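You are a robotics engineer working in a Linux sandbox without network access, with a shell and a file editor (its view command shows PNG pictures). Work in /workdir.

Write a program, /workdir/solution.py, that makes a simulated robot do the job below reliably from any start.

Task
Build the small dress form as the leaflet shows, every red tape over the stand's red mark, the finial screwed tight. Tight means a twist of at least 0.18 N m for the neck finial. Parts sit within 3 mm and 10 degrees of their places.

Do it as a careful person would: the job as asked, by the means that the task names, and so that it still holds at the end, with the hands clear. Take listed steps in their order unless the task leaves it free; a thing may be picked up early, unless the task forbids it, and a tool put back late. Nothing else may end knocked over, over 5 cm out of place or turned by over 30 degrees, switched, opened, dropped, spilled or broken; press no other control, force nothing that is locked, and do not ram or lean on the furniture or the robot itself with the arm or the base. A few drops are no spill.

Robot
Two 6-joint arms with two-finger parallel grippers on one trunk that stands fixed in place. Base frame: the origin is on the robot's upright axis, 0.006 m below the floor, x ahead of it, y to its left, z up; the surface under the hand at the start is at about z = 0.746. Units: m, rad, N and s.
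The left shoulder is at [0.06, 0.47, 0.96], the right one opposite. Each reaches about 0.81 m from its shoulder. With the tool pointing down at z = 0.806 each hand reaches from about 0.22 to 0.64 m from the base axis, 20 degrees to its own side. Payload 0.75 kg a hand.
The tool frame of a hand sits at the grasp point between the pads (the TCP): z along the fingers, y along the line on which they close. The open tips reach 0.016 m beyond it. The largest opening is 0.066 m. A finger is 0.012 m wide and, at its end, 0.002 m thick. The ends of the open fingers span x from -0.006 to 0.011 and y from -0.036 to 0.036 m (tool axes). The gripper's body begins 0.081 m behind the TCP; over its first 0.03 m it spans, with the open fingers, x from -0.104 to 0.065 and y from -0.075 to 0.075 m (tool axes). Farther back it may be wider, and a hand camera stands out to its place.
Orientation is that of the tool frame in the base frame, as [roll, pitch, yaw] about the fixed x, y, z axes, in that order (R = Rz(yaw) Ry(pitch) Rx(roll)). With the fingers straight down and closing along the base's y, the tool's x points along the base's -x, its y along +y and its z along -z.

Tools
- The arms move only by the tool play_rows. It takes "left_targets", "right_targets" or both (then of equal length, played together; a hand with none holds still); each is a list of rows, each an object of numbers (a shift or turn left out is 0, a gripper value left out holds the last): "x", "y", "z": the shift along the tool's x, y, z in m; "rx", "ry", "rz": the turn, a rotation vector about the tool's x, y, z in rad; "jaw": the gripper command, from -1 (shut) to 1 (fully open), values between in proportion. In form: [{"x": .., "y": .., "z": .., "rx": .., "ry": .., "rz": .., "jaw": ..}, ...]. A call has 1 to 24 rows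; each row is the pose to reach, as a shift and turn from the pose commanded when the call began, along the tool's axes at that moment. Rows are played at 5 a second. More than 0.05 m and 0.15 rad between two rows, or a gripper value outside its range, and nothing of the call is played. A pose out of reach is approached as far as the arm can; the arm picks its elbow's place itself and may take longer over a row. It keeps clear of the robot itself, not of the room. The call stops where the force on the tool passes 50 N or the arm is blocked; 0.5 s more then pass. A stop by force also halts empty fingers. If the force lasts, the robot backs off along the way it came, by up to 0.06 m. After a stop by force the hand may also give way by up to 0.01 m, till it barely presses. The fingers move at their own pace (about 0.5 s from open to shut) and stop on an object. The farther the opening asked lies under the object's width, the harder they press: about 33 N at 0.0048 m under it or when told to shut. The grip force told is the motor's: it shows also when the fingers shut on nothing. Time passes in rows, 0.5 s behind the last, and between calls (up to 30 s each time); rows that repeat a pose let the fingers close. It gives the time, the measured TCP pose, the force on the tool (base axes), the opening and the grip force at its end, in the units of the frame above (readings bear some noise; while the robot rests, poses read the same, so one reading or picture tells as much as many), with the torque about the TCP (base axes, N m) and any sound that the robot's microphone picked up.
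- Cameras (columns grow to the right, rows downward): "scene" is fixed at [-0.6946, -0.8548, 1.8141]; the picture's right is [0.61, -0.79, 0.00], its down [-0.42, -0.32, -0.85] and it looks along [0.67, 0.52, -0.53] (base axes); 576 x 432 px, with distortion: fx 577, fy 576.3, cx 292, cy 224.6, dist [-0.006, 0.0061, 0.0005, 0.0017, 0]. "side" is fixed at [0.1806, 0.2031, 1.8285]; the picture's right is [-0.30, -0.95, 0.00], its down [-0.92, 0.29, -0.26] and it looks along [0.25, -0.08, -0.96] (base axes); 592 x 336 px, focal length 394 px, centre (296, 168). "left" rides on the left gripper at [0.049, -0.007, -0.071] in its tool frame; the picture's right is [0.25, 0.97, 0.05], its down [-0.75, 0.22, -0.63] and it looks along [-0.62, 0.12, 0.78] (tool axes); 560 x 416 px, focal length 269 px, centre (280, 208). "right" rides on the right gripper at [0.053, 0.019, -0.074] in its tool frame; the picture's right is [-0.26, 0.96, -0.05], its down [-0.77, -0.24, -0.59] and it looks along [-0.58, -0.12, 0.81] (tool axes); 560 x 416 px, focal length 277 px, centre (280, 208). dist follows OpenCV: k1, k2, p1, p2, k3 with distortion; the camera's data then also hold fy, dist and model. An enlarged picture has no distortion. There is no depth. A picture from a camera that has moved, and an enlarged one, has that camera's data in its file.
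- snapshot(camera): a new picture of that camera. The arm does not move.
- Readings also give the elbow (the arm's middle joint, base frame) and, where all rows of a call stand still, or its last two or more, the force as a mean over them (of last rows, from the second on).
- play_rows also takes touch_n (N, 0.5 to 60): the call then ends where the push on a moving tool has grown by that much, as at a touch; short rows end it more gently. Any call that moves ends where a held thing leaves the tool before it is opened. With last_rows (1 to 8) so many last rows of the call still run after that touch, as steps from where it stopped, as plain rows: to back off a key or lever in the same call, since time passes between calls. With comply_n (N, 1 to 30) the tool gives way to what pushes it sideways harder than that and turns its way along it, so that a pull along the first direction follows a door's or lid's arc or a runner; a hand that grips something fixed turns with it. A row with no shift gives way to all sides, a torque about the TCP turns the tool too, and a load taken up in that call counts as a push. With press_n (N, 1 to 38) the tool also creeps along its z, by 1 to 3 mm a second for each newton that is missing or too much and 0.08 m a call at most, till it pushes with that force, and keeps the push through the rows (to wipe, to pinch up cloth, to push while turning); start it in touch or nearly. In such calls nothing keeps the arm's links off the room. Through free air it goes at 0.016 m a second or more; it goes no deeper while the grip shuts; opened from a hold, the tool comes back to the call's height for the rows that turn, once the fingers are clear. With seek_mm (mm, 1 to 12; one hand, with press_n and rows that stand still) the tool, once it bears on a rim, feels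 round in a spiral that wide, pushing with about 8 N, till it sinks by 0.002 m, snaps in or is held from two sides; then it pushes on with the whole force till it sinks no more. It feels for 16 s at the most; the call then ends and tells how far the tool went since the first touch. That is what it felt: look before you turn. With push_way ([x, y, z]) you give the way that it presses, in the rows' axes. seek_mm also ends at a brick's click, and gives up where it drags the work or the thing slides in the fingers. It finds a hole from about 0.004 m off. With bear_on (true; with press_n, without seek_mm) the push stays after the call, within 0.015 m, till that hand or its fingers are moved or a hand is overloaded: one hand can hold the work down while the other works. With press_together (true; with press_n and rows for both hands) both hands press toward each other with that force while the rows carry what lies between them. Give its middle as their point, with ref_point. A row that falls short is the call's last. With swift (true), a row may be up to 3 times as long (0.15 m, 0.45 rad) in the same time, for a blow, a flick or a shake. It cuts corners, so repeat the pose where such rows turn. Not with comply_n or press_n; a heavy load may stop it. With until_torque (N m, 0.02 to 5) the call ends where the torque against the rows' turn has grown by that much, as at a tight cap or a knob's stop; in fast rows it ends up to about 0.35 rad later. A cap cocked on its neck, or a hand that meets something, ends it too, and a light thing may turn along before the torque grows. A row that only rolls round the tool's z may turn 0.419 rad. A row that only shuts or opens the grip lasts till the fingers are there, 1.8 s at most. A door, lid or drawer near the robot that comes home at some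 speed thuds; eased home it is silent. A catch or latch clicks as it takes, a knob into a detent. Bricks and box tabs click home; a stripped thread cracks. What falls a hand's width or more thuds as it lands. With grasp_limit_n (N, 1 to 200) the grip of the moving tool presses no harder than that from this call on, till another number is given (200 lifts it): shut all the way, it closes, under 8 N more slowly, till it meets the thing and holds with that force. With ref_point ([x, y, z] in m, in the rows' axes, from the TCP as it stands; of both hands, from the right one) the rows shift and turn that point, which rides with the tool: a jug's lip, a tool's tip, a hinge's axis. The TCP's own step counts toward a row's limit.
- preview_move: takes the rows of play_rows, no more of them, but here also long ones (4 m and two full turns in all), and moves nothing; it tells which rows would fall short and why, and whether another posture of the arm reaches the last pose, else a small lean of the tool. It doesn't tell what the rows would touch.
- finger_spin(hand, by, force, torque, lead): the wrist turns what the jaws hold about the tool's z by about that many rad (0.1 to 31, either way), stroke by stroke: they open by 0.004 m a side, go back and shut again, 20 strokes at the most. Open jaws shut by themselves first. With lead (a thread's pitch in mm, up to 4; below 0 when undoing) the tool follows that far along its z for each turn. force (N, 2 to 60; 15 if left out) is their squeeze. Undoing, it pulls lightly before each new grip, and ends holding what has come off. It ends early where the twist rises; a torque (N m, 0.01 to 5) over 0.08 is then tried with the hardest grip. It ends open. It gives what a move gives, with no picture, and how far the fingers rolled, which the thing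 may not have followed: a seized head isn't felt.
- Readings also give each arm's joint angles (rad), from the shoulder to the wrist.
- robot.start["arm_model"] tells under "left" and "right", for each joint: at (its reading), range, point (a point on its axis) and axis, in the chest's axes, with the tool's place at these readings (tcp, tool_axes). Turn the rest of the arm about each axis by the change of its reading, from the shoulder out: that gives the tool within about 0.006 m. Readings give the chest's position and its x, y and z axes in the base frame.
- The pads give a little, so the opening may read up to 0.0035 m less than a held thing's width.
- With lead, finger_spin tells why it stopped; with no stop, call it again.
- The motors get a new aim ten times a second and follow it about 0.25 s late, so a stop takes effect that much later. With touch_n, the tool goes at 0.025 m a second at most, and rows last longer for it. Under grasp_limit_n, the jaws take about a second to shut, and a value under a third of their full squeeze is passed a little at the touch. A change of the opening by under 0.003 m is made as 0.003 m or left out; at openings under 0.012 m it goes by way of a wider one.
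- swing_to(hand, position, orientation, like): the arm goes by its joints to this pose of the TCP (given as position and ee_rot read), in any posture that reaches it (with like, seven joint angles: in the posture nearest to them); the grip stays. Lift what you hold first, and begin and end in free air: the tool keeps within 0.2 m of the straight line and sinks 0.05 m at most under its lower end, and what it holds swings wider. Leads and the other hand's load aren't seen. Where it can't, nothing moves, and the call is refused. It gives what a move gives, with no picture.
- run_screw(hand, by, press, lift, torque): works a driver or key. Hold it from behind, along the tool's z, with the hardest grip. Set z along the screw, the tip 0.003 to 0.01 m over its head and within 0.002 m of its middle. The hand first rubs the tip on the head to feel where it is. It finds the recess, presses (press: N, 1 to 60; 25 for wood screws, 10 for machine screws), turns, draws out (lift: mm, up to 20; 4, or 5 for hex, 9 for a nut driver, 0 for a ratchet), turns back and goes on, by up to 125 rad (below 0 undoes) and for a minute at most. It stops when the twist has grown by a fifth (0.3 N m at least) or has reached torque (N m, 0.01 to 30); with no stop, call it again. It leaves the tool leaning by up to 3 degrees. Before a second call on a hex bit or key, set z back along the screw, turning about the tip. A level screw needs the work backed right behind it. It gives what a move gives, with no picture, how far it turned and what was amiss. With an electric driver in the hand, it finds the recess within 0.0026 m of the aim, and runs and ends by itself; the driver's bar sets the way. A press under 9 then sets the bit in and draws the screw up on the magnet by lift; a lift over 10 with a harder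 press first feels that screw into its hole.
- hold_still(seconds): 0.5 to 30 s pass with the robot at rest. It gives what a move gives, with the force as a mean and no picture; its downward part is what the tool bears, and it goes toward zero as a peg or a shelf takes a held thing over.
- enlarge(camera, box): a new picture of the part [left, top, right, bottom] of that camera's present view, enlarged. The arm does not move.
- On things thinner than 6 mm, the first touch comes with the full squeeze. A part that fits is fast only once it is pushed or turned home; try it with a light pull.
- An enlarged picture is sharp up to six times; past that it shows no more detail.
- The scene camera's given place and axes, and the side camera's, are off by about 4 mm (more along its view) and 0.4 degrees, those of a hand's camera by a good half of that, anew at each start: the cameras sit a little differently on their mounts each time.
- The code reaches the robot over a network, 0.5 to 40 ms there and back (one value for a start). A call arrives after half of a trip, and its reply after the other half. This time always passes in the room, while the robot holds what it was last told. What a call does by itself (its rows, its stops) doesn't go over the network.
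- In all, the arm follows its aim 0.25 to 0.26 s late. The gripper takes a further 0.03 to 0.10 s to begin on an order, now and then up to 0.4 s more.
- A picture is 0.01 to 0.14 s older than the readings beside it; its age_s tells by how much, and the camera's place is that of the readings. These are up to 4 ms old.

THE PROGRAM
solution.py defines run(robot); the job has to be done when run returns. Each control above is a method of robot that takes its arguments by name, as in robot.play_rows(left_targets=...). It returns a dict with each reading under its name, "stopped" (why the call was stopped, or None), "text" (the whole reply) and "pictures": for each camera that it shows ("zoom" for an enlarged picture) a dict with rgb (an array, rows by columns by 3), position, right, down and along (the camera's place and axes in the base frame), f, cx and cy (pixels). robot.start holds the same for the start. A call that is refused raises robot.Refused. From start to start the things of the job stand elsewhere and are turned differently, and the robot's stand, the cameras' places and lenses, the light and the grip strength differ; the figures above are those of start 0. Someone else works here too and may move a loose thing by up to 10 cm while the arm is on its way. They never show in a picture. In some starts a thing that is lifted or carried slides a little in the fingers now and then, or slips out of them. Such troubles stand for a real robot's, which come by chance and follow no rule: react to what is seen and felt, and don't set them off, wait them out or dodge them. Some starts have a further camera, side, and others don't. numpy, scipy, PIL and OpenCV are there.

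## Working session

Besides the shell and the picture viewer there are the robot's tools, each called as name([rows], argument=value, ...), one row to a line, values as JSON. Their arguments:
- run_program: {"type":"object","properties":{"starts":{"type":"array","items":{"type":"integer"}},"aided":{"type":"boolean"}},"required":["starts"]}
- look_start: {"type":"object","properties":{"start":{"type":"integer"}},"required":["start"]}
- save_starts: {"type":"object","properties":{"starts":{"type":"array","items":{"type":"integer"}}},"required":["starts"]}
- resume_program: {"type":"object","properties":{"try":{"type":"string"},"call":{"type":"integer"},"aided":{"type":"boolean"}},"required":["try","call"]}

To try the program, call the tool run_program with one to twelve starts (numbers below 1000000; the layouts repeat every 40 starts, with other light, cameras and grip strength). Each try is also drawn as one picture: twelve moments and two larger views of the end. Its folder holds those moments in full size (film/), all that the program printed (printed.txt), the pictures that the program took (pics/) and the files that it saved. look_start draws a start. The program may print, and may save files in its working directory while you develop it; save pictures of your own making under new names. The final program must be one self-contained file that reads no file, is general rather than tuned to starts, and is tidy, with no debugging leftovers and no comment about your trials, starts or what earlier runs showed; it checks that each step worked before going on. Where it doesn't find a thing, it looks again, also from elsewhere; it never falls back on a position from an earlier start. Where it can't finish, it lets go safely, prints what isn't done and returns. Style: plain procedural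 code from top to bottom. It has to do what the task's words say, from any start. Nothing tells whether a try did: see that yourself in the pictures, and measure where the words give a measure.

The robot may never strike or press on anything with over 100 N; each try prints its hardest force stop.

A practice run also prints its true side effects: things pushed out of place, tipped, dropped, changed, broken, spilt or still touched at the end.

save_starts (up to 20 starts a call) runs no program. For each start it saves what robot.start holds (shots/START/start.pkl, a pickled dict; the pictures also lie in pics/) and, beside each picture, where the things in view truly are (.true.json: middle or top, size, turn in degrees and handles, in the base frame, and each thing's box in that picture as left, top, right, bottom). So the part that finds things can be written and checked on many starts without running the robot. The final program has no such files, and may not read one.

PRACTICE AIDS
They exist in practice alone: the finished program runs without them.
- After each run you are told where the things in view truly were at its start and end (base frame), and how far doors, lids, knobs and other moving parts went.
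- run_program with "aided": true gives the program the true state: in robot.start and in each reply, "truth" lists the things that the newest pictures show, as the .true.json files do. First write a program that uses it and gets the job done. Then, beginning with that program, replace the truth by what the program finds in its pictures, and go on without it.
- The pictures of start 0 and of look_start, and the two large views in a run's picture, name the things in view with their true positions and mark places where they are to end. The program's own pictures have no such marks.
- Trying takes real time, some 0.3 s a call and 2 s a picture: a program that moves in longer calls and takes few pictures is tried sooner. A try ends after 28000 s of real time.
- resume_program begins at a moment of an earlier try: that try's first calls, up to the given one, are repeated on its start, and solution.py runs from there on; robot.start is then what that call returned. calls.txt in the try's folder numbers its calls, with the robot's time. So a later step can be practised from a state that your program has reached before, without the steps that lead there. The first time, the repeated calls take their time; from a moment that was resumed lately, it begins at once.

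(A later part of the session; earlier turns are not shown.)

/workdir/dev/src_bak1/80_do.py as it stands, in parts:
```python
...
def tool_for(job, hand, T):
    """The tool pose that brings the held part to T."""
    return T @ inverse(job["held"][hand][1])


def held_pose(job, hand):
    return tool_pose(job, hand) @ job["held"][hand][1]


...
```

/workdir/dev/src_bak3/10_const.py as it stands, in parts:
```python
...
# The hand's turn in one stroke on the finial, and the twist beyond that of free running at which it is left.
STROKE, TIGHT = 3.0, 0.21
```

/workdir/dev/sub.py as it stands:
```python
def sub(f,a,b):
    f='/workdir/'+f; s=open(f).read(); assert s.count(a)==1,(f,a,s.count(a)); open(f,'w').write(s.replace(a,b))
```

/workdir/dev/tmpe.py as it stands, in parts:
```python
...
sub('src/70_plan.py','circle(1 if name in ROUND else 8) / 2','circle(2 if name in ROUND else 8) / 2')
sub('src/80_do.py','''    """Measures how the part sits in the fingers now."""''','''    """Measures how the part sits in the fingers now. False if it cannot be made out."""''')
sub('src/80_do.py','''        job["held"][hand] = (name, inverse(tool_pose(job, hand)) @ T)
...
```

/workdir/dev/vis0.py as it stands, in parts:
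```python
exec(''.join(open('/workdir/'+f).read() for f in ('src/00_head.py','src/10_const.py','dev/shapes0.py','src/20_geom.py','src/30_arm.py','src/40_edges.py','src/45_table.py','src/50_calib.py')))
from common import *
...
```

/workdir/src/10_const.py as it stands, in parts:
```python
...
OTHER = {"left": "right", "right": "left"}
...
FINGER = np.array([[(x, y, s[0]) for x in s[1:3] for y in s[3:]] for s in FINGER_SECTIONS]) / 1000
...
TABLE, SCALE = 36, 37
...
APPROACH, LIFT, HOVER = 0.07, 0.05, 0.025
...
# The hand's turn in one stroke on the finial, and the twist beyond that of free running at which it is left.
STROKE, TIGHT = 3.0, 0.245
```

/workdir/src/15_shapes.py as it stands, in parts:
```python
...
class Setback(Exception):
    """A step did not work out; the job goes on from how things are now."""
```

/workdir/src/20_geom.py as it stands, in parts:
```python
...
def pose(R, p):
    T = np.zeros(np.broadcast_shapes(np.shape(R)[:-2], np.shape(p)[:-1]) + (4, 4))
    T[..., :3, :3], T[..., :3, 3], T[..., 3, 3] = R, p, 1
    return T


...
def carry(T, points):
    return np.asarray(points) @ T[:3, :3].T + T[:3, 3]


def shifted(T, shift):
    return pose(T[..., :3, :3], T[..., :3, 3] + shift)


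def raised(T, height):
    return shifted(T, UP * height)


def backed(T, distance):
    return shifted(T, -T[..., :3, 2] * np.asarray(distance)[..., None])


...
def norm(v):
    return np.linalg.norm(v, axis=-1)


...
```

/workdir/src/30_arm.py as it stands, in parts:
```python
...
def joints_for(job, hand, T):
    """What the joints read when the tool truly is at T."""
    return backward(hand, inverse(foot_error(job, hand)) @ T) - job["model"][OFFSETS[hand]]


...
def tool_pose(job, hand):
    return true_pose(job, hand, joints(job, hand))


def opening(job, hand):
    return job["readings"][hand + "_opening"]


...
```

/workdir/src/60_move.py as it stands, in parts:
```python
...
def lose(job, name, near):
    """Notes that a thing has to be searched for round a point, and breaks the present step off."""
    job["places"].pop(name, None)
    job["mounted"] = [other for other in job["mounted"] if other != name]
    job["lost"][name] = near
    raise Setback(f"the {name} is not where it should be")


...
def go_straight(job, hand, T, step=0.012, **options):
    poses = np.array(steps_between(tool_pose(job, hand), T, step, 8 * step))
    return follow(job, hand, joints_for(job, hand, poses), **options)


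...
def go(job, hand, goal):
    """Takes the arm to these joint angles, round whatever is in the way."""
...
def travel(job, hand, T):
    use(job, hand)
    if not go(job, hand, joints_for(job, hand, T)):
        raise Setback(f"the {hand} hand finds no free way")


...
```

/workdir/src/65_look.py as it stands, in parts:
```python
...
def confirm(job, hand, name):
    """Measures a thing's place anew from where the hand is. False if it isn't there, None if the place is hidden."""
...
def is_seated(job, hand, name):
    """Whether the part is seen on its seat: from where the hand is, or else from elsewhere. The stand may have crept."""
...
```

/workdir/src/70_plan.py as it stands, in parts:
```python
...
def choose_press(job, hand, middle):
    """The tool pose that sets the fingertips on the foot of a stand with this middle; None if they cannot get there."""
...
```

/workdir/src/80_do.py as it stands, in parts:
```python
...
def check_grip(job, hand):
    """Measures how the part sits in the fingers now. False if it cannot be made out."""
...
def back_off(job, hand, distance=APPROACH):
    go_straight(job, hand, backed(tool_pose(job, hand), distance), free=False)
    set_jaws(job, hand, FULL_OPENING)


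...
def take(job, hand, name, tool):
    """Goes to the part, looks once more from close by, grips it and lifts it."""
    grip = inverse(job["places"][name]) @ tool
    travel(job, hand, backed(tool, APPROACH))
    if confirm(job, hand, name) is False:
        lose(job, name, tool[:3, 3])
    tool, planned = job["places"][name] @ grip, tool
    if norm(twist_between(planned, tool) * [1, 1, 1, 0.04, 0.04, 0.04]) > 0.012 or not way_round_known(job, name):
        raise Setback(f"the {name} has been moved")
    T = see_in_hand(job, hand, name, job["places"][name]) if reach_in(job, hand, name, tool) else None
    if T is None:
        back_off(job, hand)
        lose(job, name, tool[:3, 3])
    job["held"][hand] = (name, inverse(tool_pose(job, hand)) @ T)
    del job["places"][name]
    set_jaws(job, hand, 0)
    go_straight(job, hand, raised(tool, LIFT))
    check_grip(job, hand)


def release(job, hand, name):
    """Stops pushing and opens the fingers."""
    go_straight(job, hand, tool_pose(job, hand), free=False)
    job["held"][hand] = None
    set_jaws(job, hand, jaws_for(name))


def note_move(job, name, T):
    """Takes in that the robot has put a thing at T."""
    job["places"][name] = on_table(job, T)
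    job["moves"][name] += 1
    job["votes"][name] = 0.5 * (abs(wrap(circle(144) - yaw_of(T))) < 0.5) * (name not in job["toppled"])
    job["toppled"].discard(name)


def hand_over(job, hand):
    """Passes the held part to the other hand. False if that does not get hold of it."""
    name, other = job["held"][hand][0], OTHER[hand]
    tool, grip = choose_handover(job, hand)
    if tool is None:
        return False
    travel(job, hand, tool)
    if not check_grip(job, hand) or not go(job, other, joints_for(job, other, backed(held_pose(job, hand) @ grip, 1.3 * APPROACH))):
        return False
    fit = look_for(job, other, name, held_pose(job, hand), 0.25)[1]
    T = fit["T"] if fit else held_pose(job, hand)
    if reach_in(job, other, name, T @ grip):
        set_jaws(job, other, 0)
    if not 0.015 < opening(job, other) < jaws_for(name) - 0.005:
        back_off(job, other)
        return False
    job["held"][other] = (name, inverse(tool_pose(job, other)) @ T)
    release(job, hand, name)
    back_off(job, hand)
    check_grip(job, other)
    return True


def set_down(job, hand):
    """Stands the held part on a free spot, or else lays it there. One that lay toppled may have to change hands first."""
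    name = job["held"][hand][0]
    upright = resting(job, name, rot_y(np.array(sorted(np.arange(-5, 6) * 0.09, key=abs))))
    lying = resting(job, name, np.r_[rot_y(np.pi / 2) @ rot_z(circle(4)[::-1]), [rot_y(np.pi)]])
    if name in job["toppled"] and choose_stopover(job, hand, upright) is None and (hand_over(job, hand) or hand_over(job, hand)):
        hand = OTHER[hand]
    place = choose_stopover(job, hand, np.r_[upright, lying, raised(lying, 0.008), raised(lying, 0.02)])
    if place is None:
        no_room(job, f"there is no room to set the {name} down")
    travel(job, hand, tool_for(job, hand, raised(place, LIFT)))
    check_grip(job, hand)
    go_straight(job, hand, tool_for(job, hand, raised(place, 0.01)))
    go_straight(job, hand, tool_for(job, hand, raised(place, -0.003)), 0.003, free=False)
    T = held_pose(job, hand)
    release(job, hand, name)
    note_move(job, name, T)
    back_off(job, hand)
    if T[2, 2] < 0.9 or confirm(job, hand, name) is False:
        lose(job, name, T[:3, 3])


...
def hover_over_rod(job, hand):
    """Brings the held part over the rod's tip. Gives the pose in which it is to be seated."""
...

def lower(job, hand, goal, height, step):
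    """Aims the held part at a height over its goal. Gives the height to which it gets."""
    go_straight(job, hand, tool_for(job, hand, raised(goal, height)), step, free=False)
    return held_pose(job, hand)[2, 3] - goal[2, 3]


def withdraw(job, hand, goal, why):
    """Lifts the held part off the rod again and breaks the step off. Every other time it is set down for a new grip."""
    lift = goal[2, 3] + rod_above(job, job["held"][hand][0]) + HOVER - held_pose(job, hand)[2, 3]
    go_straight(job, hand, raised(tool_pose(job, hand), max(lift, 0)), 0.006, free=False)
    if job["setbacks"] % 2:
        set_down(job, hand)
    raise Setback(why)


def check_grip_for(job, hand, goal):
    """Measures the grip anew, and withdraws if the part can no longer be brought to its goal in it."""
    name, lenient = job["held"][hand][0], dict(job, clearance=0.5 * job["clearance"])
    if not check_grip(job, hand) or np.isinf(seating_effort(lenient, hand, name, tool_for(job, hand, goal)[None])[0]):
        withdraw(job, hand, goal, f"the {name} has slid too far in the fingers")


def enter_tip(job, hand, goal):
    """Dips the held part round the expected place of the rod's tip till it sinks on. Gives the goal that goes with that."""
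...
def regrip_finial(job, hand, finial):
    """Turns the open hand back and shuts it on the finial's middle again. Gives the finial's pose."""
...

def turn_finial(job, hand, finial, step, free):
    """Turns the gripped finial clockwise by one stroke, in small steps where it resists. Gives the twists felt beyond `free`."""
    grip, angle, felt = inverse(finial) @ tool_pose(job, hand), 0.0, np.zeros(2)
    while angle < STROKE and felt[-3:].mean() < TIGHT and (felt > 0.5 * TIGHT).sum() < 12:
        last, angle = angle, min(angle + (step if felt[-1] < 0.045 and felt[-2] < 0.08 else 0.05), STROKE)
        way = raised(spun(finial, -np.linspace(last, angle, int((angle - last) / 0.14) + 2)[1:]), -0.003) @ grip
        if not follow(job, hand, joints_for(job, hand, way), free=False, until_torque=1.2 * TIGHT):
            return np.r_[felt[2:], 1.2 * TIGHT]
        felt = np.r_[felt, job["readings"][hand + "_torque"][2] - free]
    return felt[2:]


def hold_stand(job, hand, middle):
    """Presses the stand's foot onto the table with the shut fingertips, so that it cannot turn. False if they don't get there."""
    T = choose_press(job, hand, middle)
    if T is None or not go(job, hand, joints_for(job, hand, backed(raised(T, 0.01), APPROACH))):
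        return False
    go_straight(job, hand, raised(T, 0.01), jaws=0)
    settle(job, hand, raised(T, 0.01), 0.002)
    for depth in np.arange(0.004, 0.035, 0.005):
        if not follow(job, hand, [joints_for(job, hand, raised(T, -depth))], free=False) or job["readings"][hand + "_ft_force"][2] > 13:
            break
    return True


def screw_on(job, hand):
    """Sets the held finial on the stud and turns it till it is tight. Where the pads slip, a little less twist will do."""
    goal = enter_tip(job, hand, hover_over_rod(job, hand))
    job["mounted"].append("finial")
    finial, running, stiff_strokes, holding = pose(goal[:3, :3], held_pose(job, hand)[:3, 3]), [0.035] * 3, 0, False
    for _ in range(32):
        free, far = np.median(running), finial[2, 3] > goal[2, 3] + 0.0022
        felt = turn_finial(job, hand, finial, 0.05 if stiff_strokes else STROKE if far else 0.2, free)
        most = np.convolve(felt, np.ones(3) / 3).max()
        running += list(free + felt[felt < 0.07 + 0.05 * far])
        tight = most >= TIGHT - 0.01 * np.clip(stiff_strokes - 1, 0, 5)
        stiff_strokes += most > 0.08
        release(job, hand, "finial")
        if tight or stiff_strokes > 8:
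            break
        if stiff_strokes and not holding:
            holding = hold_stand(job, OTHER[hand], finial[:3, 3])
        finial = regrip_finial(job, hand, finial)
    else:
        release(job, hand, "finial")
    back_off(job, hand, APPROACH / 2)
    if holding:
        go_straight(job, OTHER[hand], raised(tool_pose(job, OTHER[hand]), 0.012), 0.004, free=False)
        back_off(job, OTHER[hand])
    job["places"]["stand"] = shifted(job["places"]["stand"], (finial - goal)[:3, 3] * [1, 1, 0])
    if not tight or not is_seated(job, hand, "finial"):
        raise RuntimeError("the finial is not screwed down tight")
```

View /workdir/dev/m.png

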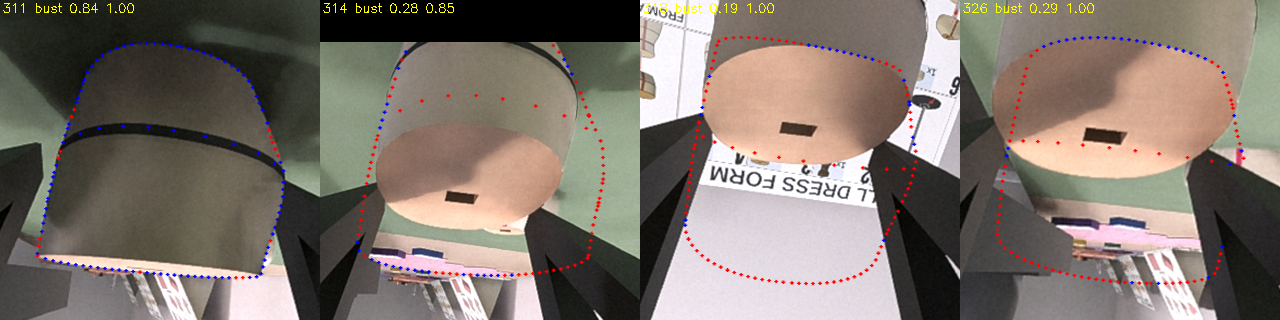

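```bash
cd /workdir; cat > dev/q.py <<'E'
import sys; sys.path.insert(0,'/workdir/dev')
from sub import sub
sub('src/80_do.py','''    go_straight(job, hand, raised(tool, LIFT))
    check_grip(job, hand)
''','''    go_straight(job, hand, raised(tool, LIFT))
    if not check_grip(job, hand):
        put_down(job, hand, T)
        raise Setback(f"the {name} has slid too far in the fingers")
''')
sub('src/80_do.py','''    travel(job, hand, tool_for(job, hand, raised(place, LIFT)))
    check_grip(job, hand)
    go_straight(job, hand, tool_for(job, hand, raised(place, 0.01)))
    go_straight(job, hand, tool_for(job, hand, raised(place, -0.003)), 0.003, free=False)
    T = held_pose(job, hand)
    release(job, hand, name)
    note_move(job, name, T)
    back_off(job, hand)
    if T[2, 2] < 0.9 or confirm(job, hand, name) is False:
        lose(job, name, T[:3, 3])
''','''    travel(job, hand, tool_for(job, hand, raised(place, LIFT)))
    put_down(job, hand, place)
''')
sub('src/80_do.py','''def lower(job, hand, goal, height, step):
    """Aims the held part at a height over its goal. Gives the height to which it gets."""
    go_straight(job, hand, tool_for(job, hand, raised(goal, height)), step, free=False)
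    return held_pose(job, hand)[2, 3] - goal[2, 3]


''','')
sub('src/80_do.py','''def hand_over(job''','''def lower(job, hand, goal, height, step):
    """Aims the held part at a height over its goal. Gives the height to which it gets."""
    go_straight(job, hand, tool_for(job, hand, raised(goal, height)), step, free=False)
    return held_pose(job, hand)[2, 3] - goal[2, 3]


def put_down(job, hand, place):
    """Lowers the held part onto the place below it and lets go. If it cannot be made out, the table is felt for."""
    name, seen = job["held"][hand][0], check_grip(job, hand)
    if seen:
        go_straight(job, hand, tool_for(job, hand, raised(place, 0.01)))
    for height in [-0.003] if seen else np.arange(LIFT - 0.005, -0.004, -0.006):
        if lower(job, hand, place, height, 0.003) > height + 0.006:
            break
    T = held_pose(job, hand)
    release(job, hand, name)
    note_move(job, name, T)
    back_off(job, hand)
    if T[2, 2] < 0.85 or confirm(job, hand, name) is False:
        lose(job, name, T[:3, 3])


def hand_over(job''')
sub('src/10_const.py','STROKE, TIGHT = 3.0, 0.245','STROKE, TIGHT = 3.0, 0.21')
sub('src/80_do.py','''def turn_finial(job''','''def sure_twist(felt):
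    """The greatest twist that a series of noisy readings vouches for."""
    return max(np.convolve(felt, np.ones(count) / count).max() - 0.06 / np.sqrt(count) for count in (3, 5, 8))


def turn_finial(job''')
sub('src/80_do.py','''felt[-3:].mean() < TIGHT and (felt > 0.5 * TIGHT).sum() < 12:''','''sure_twist(felt) < min(TIGHT, felt[-3:].mean() + 0.06) and (felt > 0.12).sum() < 12:''')
sub('src/80_do.py','until_torque=1.2 * TIGHT):\n            return np.r_[felt[2:], 1.2 * TIGHT]','until_torque=1.4 * TIGHT):\n            return np.r_[felt[2:], 1.4 * TIGHT]')
sub('src/80_do.py','''def hold_stand(job, hand, middle):
    """Presses the stand's foot onto the table with the shut fingertips, so that it cannot turn. False if they don't get there."""
    T = choose_press(job, hand, middle)
    if T is None or not go(job, hand, joints_for(job, hand, backed(raised(T, 0.01), APPROACH))):
        return False
''','''def let_go_of_stand(job, hand):
    if opening(job, hand) < 0.01:
        go_straight(job, hand, raised(tool_pose(job, hand), 0.012), 0.004, free=False)
        back_off(job, hand)


def hold_stand(job, hand, middle):
    """Presses the stand's foot onto the table with the shut fingertips, so that it cannot turn, unless they are there already."""
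    tips = carry(tool_pose(job, hand), FINGER[0].mean(0))
    if opening(job, hand) < 0.01 and 0.02 < norm((tips - middle)[:2]) / job["model"][SCALE] < 0.055:
        return
    let_go_of_stand(job, hand)
    T = choose_press(job, hand, middle)
    if T is None or not go(job, hand, joints_for(job, hand, backed(raised(T, 0.01), APPROACH))):
        job["clearance"] *= 0.55
        return
''')
sub('src/80_do.py','''[2] > 13:
            break
    return True
''','''[2] > 13:
            return
''')
s=open('src/80_do.py').read()
s=s[:s.index('def screw_on(')]+'''def screw_on(job, hand):
    """Sets the held finial on the stud and turns it till it is tight. Where the pads slip, a little less twist will do."""
    goal = enter_tip(job, hand, hover_over_rod(job, hand))
    job["mounted"].append("finial")
    finial, stand = pose(goal[:3, :3], held_pose(job, hand)[:3, 3]), job["places"]["stand"]
    running, stiff = [0.035] * 3, []
    for stroke in range(32):
        if stiff:
            hold_stand(job, OTHER[hand], finial[:3, 3])
        if stroke:
            finial = regrip_finial(job, hand, finial)
            job["places"]["stand"] = shifted(stand, (finial - goal)[:3, 3] * [1, 1, 0])
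        free, far = np.median(running), finial[2, 3] > goal[2, 3] + 0.0022
        felt = turn_finial(job, hand, finial, 0.05 if stiff else STROKE if far else 0.2, free)
        release(job, hand, "finial")
        running += list(free + felt[felt < 0.07 + 0.05 * far])
        stiff += [sure_twist(felt)] * bool(sure_twist(felt) > 0.045)
        tight = max(stiff, default=0) >= TIGHT - 0.01 * np.clip(len(stiff) - 2, 0, 5)
        if tight or len(stiff) > 8:
            break
    back_off(job, hand, APPROACH / 2)
    let_go_of_stand(job, OTHER[hand])
    if not tight or not is_seated(job, hand, "finial"):
        raise RuntimeError("the finial is not screwed down tight")
'''
open('src/80_do.py','w').write(s)
E
python3 dev/q.py; grep -h "HOLD" runs/04[23]*/log.txt | cut -c1-90; for d in runs/04[23]*; do grep STROKE $d/log.txt | tail -1 | sed 's/.*felt//; s/\].*//' ; done | head -30;  grep -A3 "AT TIP" runs/043_start51/log.txt | grep -v "^--" | sed -n 12,40p | cut -c1-110
```

```text
  HOLD True [-5.6, -10.7, 14.3] [-31.52 -18.98  16.44] [0. 0. 0.] 0
  HOLD True [-5.3, -10.1, 13.1] [ -2.96 -35.58  14.19] [1. 4. 0.] 0
  HOLD True [-5.2, -10.9, 14.8] [  7.52 -36.64  15.06] [0. 0. 0.] 0
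  HOLD True [-4.6, -9.7, 13.2] [  3.25 -36.67  15.98] [0. 0. 0.] 0
  HOLD True [-5.6, -11.6, 16.3] [-25.1  -21.36   9.09] [0. 0. 0.] 0
  HOLD True [-6.8, -9.7, 15.3] [ -0.17 -34.23  14.13] [2. 3. 0.] 0
  HOLD True [-7.0, -10.9, 15.9] [  4.29 -34.08  14.28] [2. 5. 0.] 0
  HOLD True [-5.0, -6.3, 16.4] [  5.05 -32.6   14.77] [3. 6. 0.] 0
 [11 10  7 10  9 12 13 14 18 20 23 22 20 22 25 27
 [22 23 17 13 16  8  4  7  9  5 15 22 24 25 27
 [ 0  0 -1  0  3 11 20 17 21 25 28
 [27 25 32
 [30 28 26
 [20 23 25 15  9  8  8  9  4 16 17 18 21 28 24 18
 [21 21 17 17 12  8  7  7  3 12 15 24 23 24 24 26
 [ 8 10  4 10 11 14 16 16 16 18 14 25 24 20 25 30
 [ 8  7  9  9 14  9 14 12 13 12 12 12 25 22 25 29
 [ 4 12 13 18 20 19 30 32
 [16 13 15 20 21 21 25 21 10 10 11 15 12 23 28 30
 [ 5  1  0  1  6  8  9 11 10 13 12 16 18 23 26 25
 [ 5  4  4  4  6 12 16 14 16 18 22 20 20 26 25 22
 [24 24 16 16 13 10 12 11 15 18 21 29 26
 [ 6  4  9  9 12 12 12 17 17 18 24 28 30
 [ 9  8 13 14 14 10 11 15 15 19 14 20 22 21 26 30
 [ 1  0  5  6 10 10 11 11 12 16 15 20 20 24 28 25
 [ 2  3  4  8  8 10 11 10  8 15 14 12 21 23 27 23
 [ 4  4 13 12 13 13 20 19 23 25 26
 [22 26 24 30
 [ 0 10 13 13 13 10 16 16 12 10 10 15  2 16 15 13
 [ 2  0  0  1  4  8 16 13 14 15 17 20 19 24 24 28
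  in hand 322 waist 0.8 1.0 opening 0.0374 moved [-0.1 -0.2  0.1 -0.   0.1  0. ] err [-2.   1.2 -0.3  0.9  0. 
  AT TIP waist left true miss [ 3.01 -0.91] yaw 1.0
  lower 124 (tip-8) lag 8.1 [ 3.17 -2.18] [3.2, -0.7, 12.8]
  lower 137 (tip+5) lag -2.6 [1.06 0.19] [1.1, -1.0, -3.0]
  in hand 330 waist 0.8 1.0 opening 0.0374 moved [ 0.   0.3 -0.3 -0.   0.1  0. ] err [-0.9  0.8 -0.   0.3  0. 
  AT TIP waist left true miss [-2.04  1.07] yaw 0.9
  lower 124 (tip-8) lag 2.9 [0.58 0.36] [2.4, -0.5, 2.6]
  lower 106 (tip-26) lag 3.2 [ 1.55 -0.32] [2.2, 0.2, 2.7]
  lower 87 (tip-45) lag 3.7 [ 2.02 -0.09] [3.2, -1.9, 2.5]
  AT TIP bust right true miss [ 0.05 -1.09] yaw 0.2
  lower 85 (tip-8) lag 8.0 [ 1.49 -1.52] [0.4, 0.5, 0.9]
  lower 98 (tip+5) lag 5.8 [-0.14 -1.19] [-4.5, -6.4, -2.2]
  in hand 418 bust 0.81 1.0 opening 0.0472 moved [-0.  -0.   0.5  0.  -0.1 -0. ] err [-1.3  1.2 -0.3  0.1  1. 
  AT TIP bust right true miss [ 2.07 -1.25] yaw 0.0
  lower 85 (tip-8) lag 9.2 [-0.38 -1.12] [-0.4, -0.5, 2.1]
  lower 98 (tip+5) lag 4.4 [-0.18 -0.83] [-5.4, -7.2, -2.8]
  in hand 431 bust 0.81 1.0 opening 0.0472 moved [-0.  -0.2 -0.4 -0.  -0.1 -0. ] err [-2.1  1.6  0.3 -0.1  1. 
  AT TIP bust right true miss [-0.92  0.8 ] yaw 0.1
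  lower 85 (tip-8) lag 2.7 [ 0.9  -1.25] [-0.4, -0.7, -0.7]
  lower 67 (tip-26) lag 6.8 [ 1.89 -1.35] [0.4, -0.8, 1.6]
  lower 48 (tip-45) lag 10.0 [ 1.45 -1.3 ] [0.9, -1.0, 2.1]
  AT TIP bust right true miss [ 1.08 -2.12] yaw 0.0
  lower 85 (tip-8) lag 5.7 [-0.18 -0.87] [1.4, 3.5, 2.2]
  lower 98 (tip+5) lag -0.0 [-0.31 -2.6 ] [-4.6, -6.6, -2.1]
  in hand 468 bust 0.84 1.0 opening 0.0472 moved [ 0.2 -0.3 -0.1  0.  -0.  -0. ] err [-2.1  1.6  0.3  0.1  0. 
  AT TIP bust right true miss [ 3.14 -2.16] yaw 0.0
  lower 85 (tip-8) lag 9.3 [ 0.89 -1.47] [0.5, 0.7, 1.5]
  lower 98 (tip+5) lag 4.5 [-0.5  -1.72] [-4.8, -7.3, -2.7]
  in hand 481 bust 0.79 1.0 opening 0.0468 moved [ 1.7 -0.3  2.2 -0.5 -4.7 -0.2] err [-2.   1.6 -0.2 -0.1  5. 
```

```bash
cd /workdir && wc -l src/*.py && cat src/80_do.py
```

```text
     7 src/00_head.py
    59 src/10_const.py
    42 src/15_shapes.py
    93 src/20_geom.py
    81 src/30_arm.py
   257 src/40_edges.py
    77 src/45_table.py
    53 src/50_calib.py
   134 src/55_map.py
   162 src/60_move.py
   271 src/65_look.py
   279 src/70_plan.py
   369 src/80_do.py
    84 src/88_job.py
  1968 total


# ---------------------------------------------------------------- handling the parts

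def see_in_hand(job, hand, name, T):
    """Where a part that should be at T, between the fingers, is seen to be; None if it isn't there."""
    view = look(job, hand, carry(T, UP * MESH[name]["height"] / 2), 0.015 + 1.2 * MESH[name]["radius"])
    scale, tool = job["model"][SCALE], tool_pose(job, hand)
    view.update(hidden=np.zeros_like(view["hidden"]), fingers=(tool, opening(job, hand)))
    fits = [(0.03, fit_shape(view, name, T, scale, STILL_FIT, 0.7)), (0, fit_shape(view, name, T, scale, CLOSE_FIT, 3))]
    for widest, good in ((0.48, 0.9), (1.6, 0.72)):
        if any(fit and fit["score"] > good for _, fit in fits):
            break
        swings = tool @ pose(rot_y(np.arange(-widest, widest + 0.01, 0.08)), np.zeros(3)) @ inverse(tool)
        guesses = [(name, swing @ spun(T, turn)) for swing in swings for turn in (-0.12, 0, 0.12)]
        starts = search_shapes(view, guesses, scale, 0.01, np.exp(np.arange(-3, 4) * 0.04))[:5]
        fits += [(-0.08 * widest, fit_shape(view, name, P, scale, CLOSE_FIT, 2)) for _, _, P in starts]
    fits = [(fit["score"] + bonus, fit["T"]) for bonus, fit in fits if fit and fit["score"] > 0.55]
    return max(fits, key=lambda fit: fit[0], default=(0, None))[1]


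def check_grip(job, hand):
    """Measures how the part sits in the fingers now. False if it cannot be made out."""
    name = job["held"][hand][0]
    T = see_in_hand(job, hand, name, held_pose(job, hand))
    if T is not None:
        job["held"][hand] = (name, inverse(tool_pose(job, hand)) @ T)
    return T is not None


def back_off(job, hand, distance=APPROACH):
    go_straight(job, hand, backed(tool_pose(job, hand), distance), free=False)
    set_jaws(job, hand, FULL_OPENING)


def reach_in(job, hand, name, tool):
    """Brings the open fingers round a thing, along their own direction. False if they don't get there."""
    go_straight(job, hand, backed(tool, 0.05), jaws=jaws_for(name))
    settle(job, hand, backed(tool, 0.05), 0.0012)
    return go_straight(job, hand, tool, 0.008) and settle(job, hand, tool, 0.0012)


def take(job, hand, name, tool):
    """Goes to the part, looks once more from close by, grips it and lifts it."""
    grip = inverse(job["places"][name]) @ tool
    travel(job, hand, backed(tool, APPROACH))
    if confirm(job, hand, name) is False:
        lose(job, name, tool[:3, 3])
    tool, planned = job["places"][name] @ grip, tool
    if norm(twist_between(planned, tool) * [1, 1, 1, 0.04, 0.04, 0.04]) > 0.012 or not way_round_known(job, name):
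        raise Setback(f"the {name} has been moved")
    T = see_in_hand(job, hand, name, job["places"][name]) if reach_in(job, hand, name, tool) else None
    if T is None:
        back_off(job, hand)
        lose(job, name, tool[:3, 3])
    job["held"][hand] = (name, inverse(tool_pose(job, hand)) @ T)
    del job["places"][name]
    set_jaws(job, hand, 0)
    go_straight(job, hand, raised(tool, LIFT))
    if not check_grip(job, hand):
        put_down(job, hand, T)
        raise Setback(f"the {name} has slid too far in the fingers")


def release(job, hand, name):
    """Stops pushing and opens the fingers."""
    go_straight(job, hand, tool_pose(job, hand), free=False)
    job["held"][hand] = None
    set_jaws(job, hand, jaws_for(name))


def note_move(job, name, T):
    """Takes in that the robot has put a thing at T."""
    job["places"][name] = on_table(job, T)
    job["moves"][name] += 1
    job["votes"][name] = 0.5 * (abs(wrap(circle(144) - yaw_of(T))) < 0.5) * (name not in job["toppled"])
    job["toppled"].discard(name)


def lower(job, hand, goal, height, step):
    """Aims the held part at a height over its goal. Gives the height to which it gets."""
    go_straight(job, hand, tool_for(job, hand, raised(goal, height)), step, free=False)
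    return held_pose(job, hand)[2, 3] - goal[2, 3]


def put_down(job, hand, place):
    """Lowers the held part onto the place below it and lets go. If it cannot be made out, the table is felt for."""
    name, seen = job["held"][hand][0], check_grip(job, hand)
    if seen:
        go_straight(job, hand, tool_for(job, hand, raised(place, 0.01)))
    for height in [-0.003] if seen else np.arange(LIFT - 0.005, -0.004, -0.006):
        if lower(job, hand, place, height, 0.003) > height + 0.006:
            break
    T = held_pose(job, hand)
    release(job, hand, name)
    note_move(job, name, T)
    back_off(job, hand)
    if T[2, 2] < 0.85 or confirm(job, hand, name) is False:
        lose(job, name, T[:3, 3])


def hand_over(job, hand):
    """Passes the held part to the other hand. False if that does not get hold of it."""
    name, other = job["held"][hand][0], OTHER[hand]
    tool, grip = choose_handover(job, hand)
    if tool is None:
        return False
    travel(job, hand, tool)
    if not check_grip(job, hand) or not go(job, other, joints_for(job, other, backed(held_pose(job, hand) @ grip, 1.3 * APPROACH))):
        return False
    fit = look_for(job, other, name, held_pose(job, hand), 0.25)[1]
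    T = fit["T"] if fit else held_pose(job, hand)
    if reach_in(job, other, name, T @ grip):
        set_jaws(job, other, 0)
    if not 0.015 < opening(job, other) < jaws_for(name) - 0.005:
        back_off(job, other)
        return False
    job["held"][other] = (name, inverse(tool_pose(job, other)) @ T)
    release(job, hand, name)
    back_off(job, hand)
    check_grip(job, other)
    return True


def set_down(job, hand):
    """Stands the held part on a free spot, or else lays it there. One that lay toppled may have to change hands first."""
    name = job["held"][hand][0]
    upright = resting(job, name, rot_y(np.array(sorted(np.arange(-5, 6) * 0.09, key=abs))))
    lying = resting(job, name, np.r_[rot_y(np.pi / 2) @ rot_z(circle(4)[::-1]), [rot_y(np.pi)]])
    if name in job["toppled"] and choose_stopover(job, hand, upright) is None and (hand_over(job, hand) or hand_over(job, hand)):
        hand = OTHER[hand]
    place = choose_stopover(job, hand, np.r_[upright, lying, raised(lying, 0.008), raised(lying, 0.02)])
    if place is None:
        no_room(job, f"there is no room to set the {name} down")
    travel(job, hand, tool_for(job, hand, raised(place, LIFT)))
    put_down(job, hand, place)


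def clear_space(job, space, names):
    """Puts these parts somewhere outside the space, which is given as upright cylinders."""
    job["kept_free"] = space
    for name in sorted(names):
        choice = choose_grip(job, name)
        if choice is None:
            no_room(job, f"the {name} cannot be put aside")
        take(job, choice[0], name, choice[1])
        set_down(job, choice[0])
    job["kept_free"] = []


def pick_up(job, name):
    """Takes the part whose turn it is; where there is no room for that, puts its nearest neighbour aside."""
    choice, place = choose_grip(job, name), job["places"][name]
    if choice is None:
        others = sorted(set(job["places"]) - {name, "stand"}, key=lambda other: norm(job["places"][other][:3, 3] - place[:3, 3]))
        for other in others:
            if choose_grip(dict(job, places={n: T for n, T in job["places"].items() if n != other}), name):
                return clear_space(job, [(*job["places"][n][:2, 3], 0.1, 1.0) for n in (name, other, "stand")], [other])
        no_room(job, f"the {name} cannot be brought to the rod")
    hand, tool = choice
    if job["measured"] != hand and np.isfinite(rod_effort(job, hand, name, (inverse(place) @ tool)[None]).min()):
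        measure_stand(job, hand)
    return take(job, hand, name, tool)


def slide_stand(job):
    """Slides the stand, held low on its rod and eased off the table, to where the hands can reach all of the rod."""
    hand, hold, goal, space, hindering = choose_slide(job)
    clear_space(job, space, hindering)
    measure_stand(job, hand)
    approach_stand(job, hand, backed(hold, APPROACH))
    if not reach_in(job, hand, "stand", job["places"]["stand"] @ hold):
        back_off(job, hand)
        raise Setback("the fingers don't get round the rod")
    set_jaws(job, hand, 0)
    job["measured"] = None
    if opening(job, hand) < 0.003:
        raise Setback("the fingers have missed the rod")
    poses = [job["places"]["stand"]] * 3 + steps_between(job["places"]["stand"], goal, 0.005, 0.04) + [goal] * 2
    way = joints_for(job, hand, raised(np.array(poses), 0.01) @ hold)
    follow(job, hand, way, free=False)
    follow(job, hand, np.linspace(way[-1], way[-1] + np.clip(way[-1] - joints(job, hand), -0.02, 0.02), 4), free=False)
    go_straight(job, hand, raised(goal, -0.002) @ hold, 0.003, free=False)
    T = tool_pose(job, hand) @ inverse(hold)
    release(job, hand, "stand")
    note_move(job, "stand", T)
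    back_off(job, hand)
    measure_stand(job, hand)


# ---------------------------------------------------------------- putting the parts on the rod

def approach_stand(job, hand, offset):
    """Takes the tool to a pose given in the stand's frame, and checks that the stand is still there."""
    before = job["places"]["stand"]
    travel(job, hand, before @ offset)
    if stand_has_moved(job, hand):
        job["lost"]["stand"] = before[:3, 3]
        measure_stand(job, hand)
        if norm(job["places"]["stand"][:3, 3] - before[:3, 3]) > 0.005:
            raise Setback("the stand has been moved")
        travel(job, hand, job["places"]["stand"] @ offset)


def hover_over_rod(job, hand):
    """Brings the held part over the rod's tip. Gives the pose in which it is to be seated."""
    name, held = job["held"][hand]
    if job["measured"] != hand:
        measure_stand(job, hand)
    goals = spins(name, seat(job, name))
    cost = rod_effort(job, hand, name, inverse(held)[None])[:, 0]
    if name == "finial":
        cost += abs(joints_for(job, hand, tool_for(job, hand, goals))[:, 5] - SIDE[hand] * STROKE / 2)
    if np.isinf(cost.min()):
        raise Setback(f"the {name} cannot be put on in this grip")
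    on_stand = inverse(job["places"]["stand"]) @ goals[cost.argmin()]
    approach_stand(job, hand, tool_for(job, hand, raised(on_stand, rod_above(job, name) + HOVER)))
    check_grip_for(job, hand, job["places"]["stand"] @ on_stand)
    neck = look_for(job, hand, "neck", seat(job, "neck"), 0.25)[1] if name == "finial" else None
    error = carry(neck["T"] - seat(job, "neck"), UP * MESH["neck"]["height"]) if neck else 0
    return shifted(job["places"]["stand"] @ on_stand, error)


def withdraw(job, hand, goal, why):
    """Lifts the held part off the rod again and breaks the step off. Every other time it is set down for a new grip."""
    lift = goal[2, 3] + rod_above(job, job["held"][hand][0]) + HOVER - held_pose(job, hand)[2, 3]
    go_straight(job, hand, raised(tool_pose(job, hand), max(lift, 0)), 0.006, free=False)
    if job["setbacks"] % 2:
        set_down(job, hand)
    raise Setback(why)


def check_grip_for(job, hand, goal):
    """Measures the grip anew, and withdraws if the part can no longer be brought to its goal in it."""
    name, lenient = job["held"][hand][0], dict(job, clearance=0.5 * job["clearance"])
    if not check_grip(job, hand) or np.isinf(seating_effort(lenient, hand, name, tool_for(job, hand, goal)[None])[0]):
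        withdraw(job, hand, goal, f"the {name} has slid too far in the fingers")


def enter_tip(job, hand, goal):
    """Dips the held part round the expected place of the rod's tip till it sinks on. Gives the goal that goes with that."""
    name, heights = job["held"][hand][0], []
    top = rod_above(job, name)
    for height in (0.014, 0.008):
        go_straight(job, hand, tool_for(job, hand, raised(goal, top + height)), 0.005)
    job["measured"] = None
    for aim in shifted(goal, PECKS * (0.55 if name == "finial" else 1)):
        check_grip_for(job, hand, goal)
        settle(job, hand, tool_for(job, hand, raised(aim, top + 0.004)), 0.0009)
        heights.append(lower(job, hand, aim, top - 0.008, 0.0015))
        if heights[-1] < top - 0.0024 or name == "finial" and heights[-1] < max(heights) - 0.0014:
            return aim
        lower(job, hand, aim, top + 0.005, 0.003)
    return withdraw(job, hand, goal, "the rod's tip is not found")


def enter_square(job, hand, goal):
    """Works the held block on from the rod's round tip to its square, shifting and turning it a little while it sticks."""
    top, trim = rod_above(job, job["held"][hand][0]), job["trim"][hand]
    for aim in spun(shifted(goal, 0.5 * np.r_[PECKS[:1], PECKS[:6]]), np.array([0, 0, 0.1, -0.1, 0.2, -0.2, 0])):
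        settle(job, hand, tool_for(job, hand, raised(aim, top - 0.006)), 0.0018)
        job["trim"][hand] = trim + np.clip(job["trim"][hand] - trim, -0.004, 0.004)
        if lower(job, hand, aim, top - 0.026, 0.002) < top - 0.018:
            return aim
        lower(job, hand, aim, top - 0.006, 0.003)
        check_grip_for(job, hand, goal)
    return withdraw(job, hand, goal, "the rod's square is not found")


def thread_on(job, hand):
    """Brings the held block down the rod onto its seat and lets it go."""
    name = job["held"][hand][0]
    goal = enter_square(job, hand, enter_tip(job, hand, hover_over_rod(job, hand)))
    for height in np.arange(rod_above(job, name) - 0.045, 0, -0.04):
        if lower(job, hand, goal, height, 0.006) > height + 0.01:
            withdraw(job, hand, goal, f"the {name} sticks on the rod")
    rest = abs(lower(job, hand, goal, -0.004, 0.004))
    if rest > 0.0025:
        check_grip(job, hand)
        if rest > 0.012 or abs(lower(job, hand, goal, -0.009, 0.004)) > 0.004:
            withdraw(job, hand, goal, f"the {name} does not come to rest on its seat")
    release(job, hand, name)
    back_off(job, hand, APPROACH / 2 if name == "neck" else APPROACH)
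    job["mounted"].append(name)
    if not is_seated(job, hand, name):
        lose(job, name, goal[:3, 3])


def regrip_finial(job, hand, finial):
    """Turns the open hand back and shuts it on the finial's middle again. Gives the finial's pose."""
    grip = raised(grips(job, "finial")[np.argmax(np.sin(GRIP_DIPS))], 0.0015)
    back = STROKE / 2 - SIDE[hand] * joints(job, hand)[5]
    finial = pose(rot_z(yaw_of(tool_pose(job, hand) @ inverse(grip)) + back), finial[:3, 3])
    follow(job, hand, joints_for(job, hand, spun(finial, np.linspace(-back, 0, 22)) @ grip))
    fit = look_for(job, hand, "finial", finial)[1]
    if fit:
        finial = shifted(finial, carry(fit["T"] - finial, 0.015 * UP))
    settle(job, hand, finial @ grip, 0.0011)
    set_jaws(job, hand, 0)
    if opening(job, hand) < 0.018:
        back_off(job, hand, APPROACH / 2)
        lose(job, "finial", finial[:3, 3])
    return finial


def sure_twist(felt):
    """The greatest twist that a series of noisy readings vouches for."""
    return max(np.convolve(felt, np.ones(count) / count).max() - 0.06 / np.sqrt(count) for count in (3, 5, 8))


def turn_finial(job, hand, finial, step, free):
    """Turns the gripped finial clockwise by one stroke, in small steps where it resists. Gives the twists felt beyond `free`."""
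    grip, angle, felt = inverse(finial) @ tool_pose(job, hand), 0.0, np.zeros(2)
    while angle < STROKE and sure_twist(felt) < min(TIGHT, felt[-3:].mean() + 0.06) and (felt > 0.12).sum() < 12:
        last, angle = angle, min(angle + (step if felt[-1] < 0.045 and felt[-2] < 0.08 else 0.05), STROKE)
        way = raised(spun(finial, -np.linspace(last, angle, int((angle - last) / 0.14) + 2)[1:]), -0.003) @ grip
        if not follow(job, hand, joints_for(job, hand, way), free=False, until_torque=1.4 * TIGHT):
            return np.r_[felt[2:], 1.4 * TIGHT]
        felt = np.r_[felt, job["readings"][hand + "_torque"][2] - free]
    return felt[2:]


def let_go_of_stand(job, hand):
    if opening(job, hand) < 0.01:
        go_straight(job, hand, raised(tool_pose(job, hand), 0.012), 0.004, free=False)
        back_off(job, hand)


def hold_stand(job, hand, middle):
    """Presses the stand's foot onto the table with the shut fingertips, so that it cannot turn, unless they are there already."""
    tips = carry(tool_pose(job, hand), FINGER[0].mean(0))
    if opening(job, hand) < 0.01 and 0.02 < norm((tips - middle)[:2]) / job["model"][SCALE] < 0.055:
        return
    let_go_of_stand(job, hand)
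    T = choose_press(job, hand, middle)
    if T is None or not go(job, hand, joints_for(job, hand, backed(raised(T, 0.01), APPROACH))):
        job["clearance"] *= 0.55
        return
    go_straight(job, hand, raised(T, 0.01), jaws=0)
    settle(job, hand, raised(T, 0.01), 0.002)
    for depth in np.arange(0.004, 0.035, 0.005):
        if not follow(job, hand, [joints_for(job, hand, raised(T, -depth))], free=False) or job["readings"][hand + "_ft_force"][2] > 13:
            return


def screw_on(job, hand):
    """Sets the held finial on the stud and turns it till it is tight. Where the pads slip, a little less twist will do."""
    goal = enter_tip(job, hand, hover_over_rod(job, hand))
    job["mounted"].append("finial")
    finial, stand = pose(goal[:3, :3], held_pose(job, hand)[:3, 3]), job["places"]["stand"]
    running, stiff = [0.035] * 3, []
    for stroke in range(32):
        if stiff:
            hold_stand(job, OTHER[hand], finial[:3, 3])
        if stroke:
            finial = regrip_finial(job, hand, finial)
            job["places"]["stand"] = shifted(stand, (finial - goal)[:3, 3] * [1, 1, 0])
        free, far = np.median(running), finial[2, 3] > goal[2, 3] + 0.0022
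        felt = turn_finial(job, hand, finial, 0.05 if stiff else STROKE if far else 0.2, free)
        release(job, hand, "finial")
        running += list(free + felt[felt < 0.07 + 0.05 * far])
        stiff += [sure_twist(felt)] * bool(sure_twist(felt) > 0.045)
        tight = max(stiff, default=0) >= TIGHT - 0.01 * np.clip(len(stiff) - 2, 0, 5)
        if tight or len(stiff) > 8:
            break
    back_off(job, hand, APPROACH / 2)
    let_go_of_stand(job, OTHER[hand])
    if not tight or not is_seated(job, hand, "finial"):
        raise RuntimeError("the finial is not screwed down tight")
```

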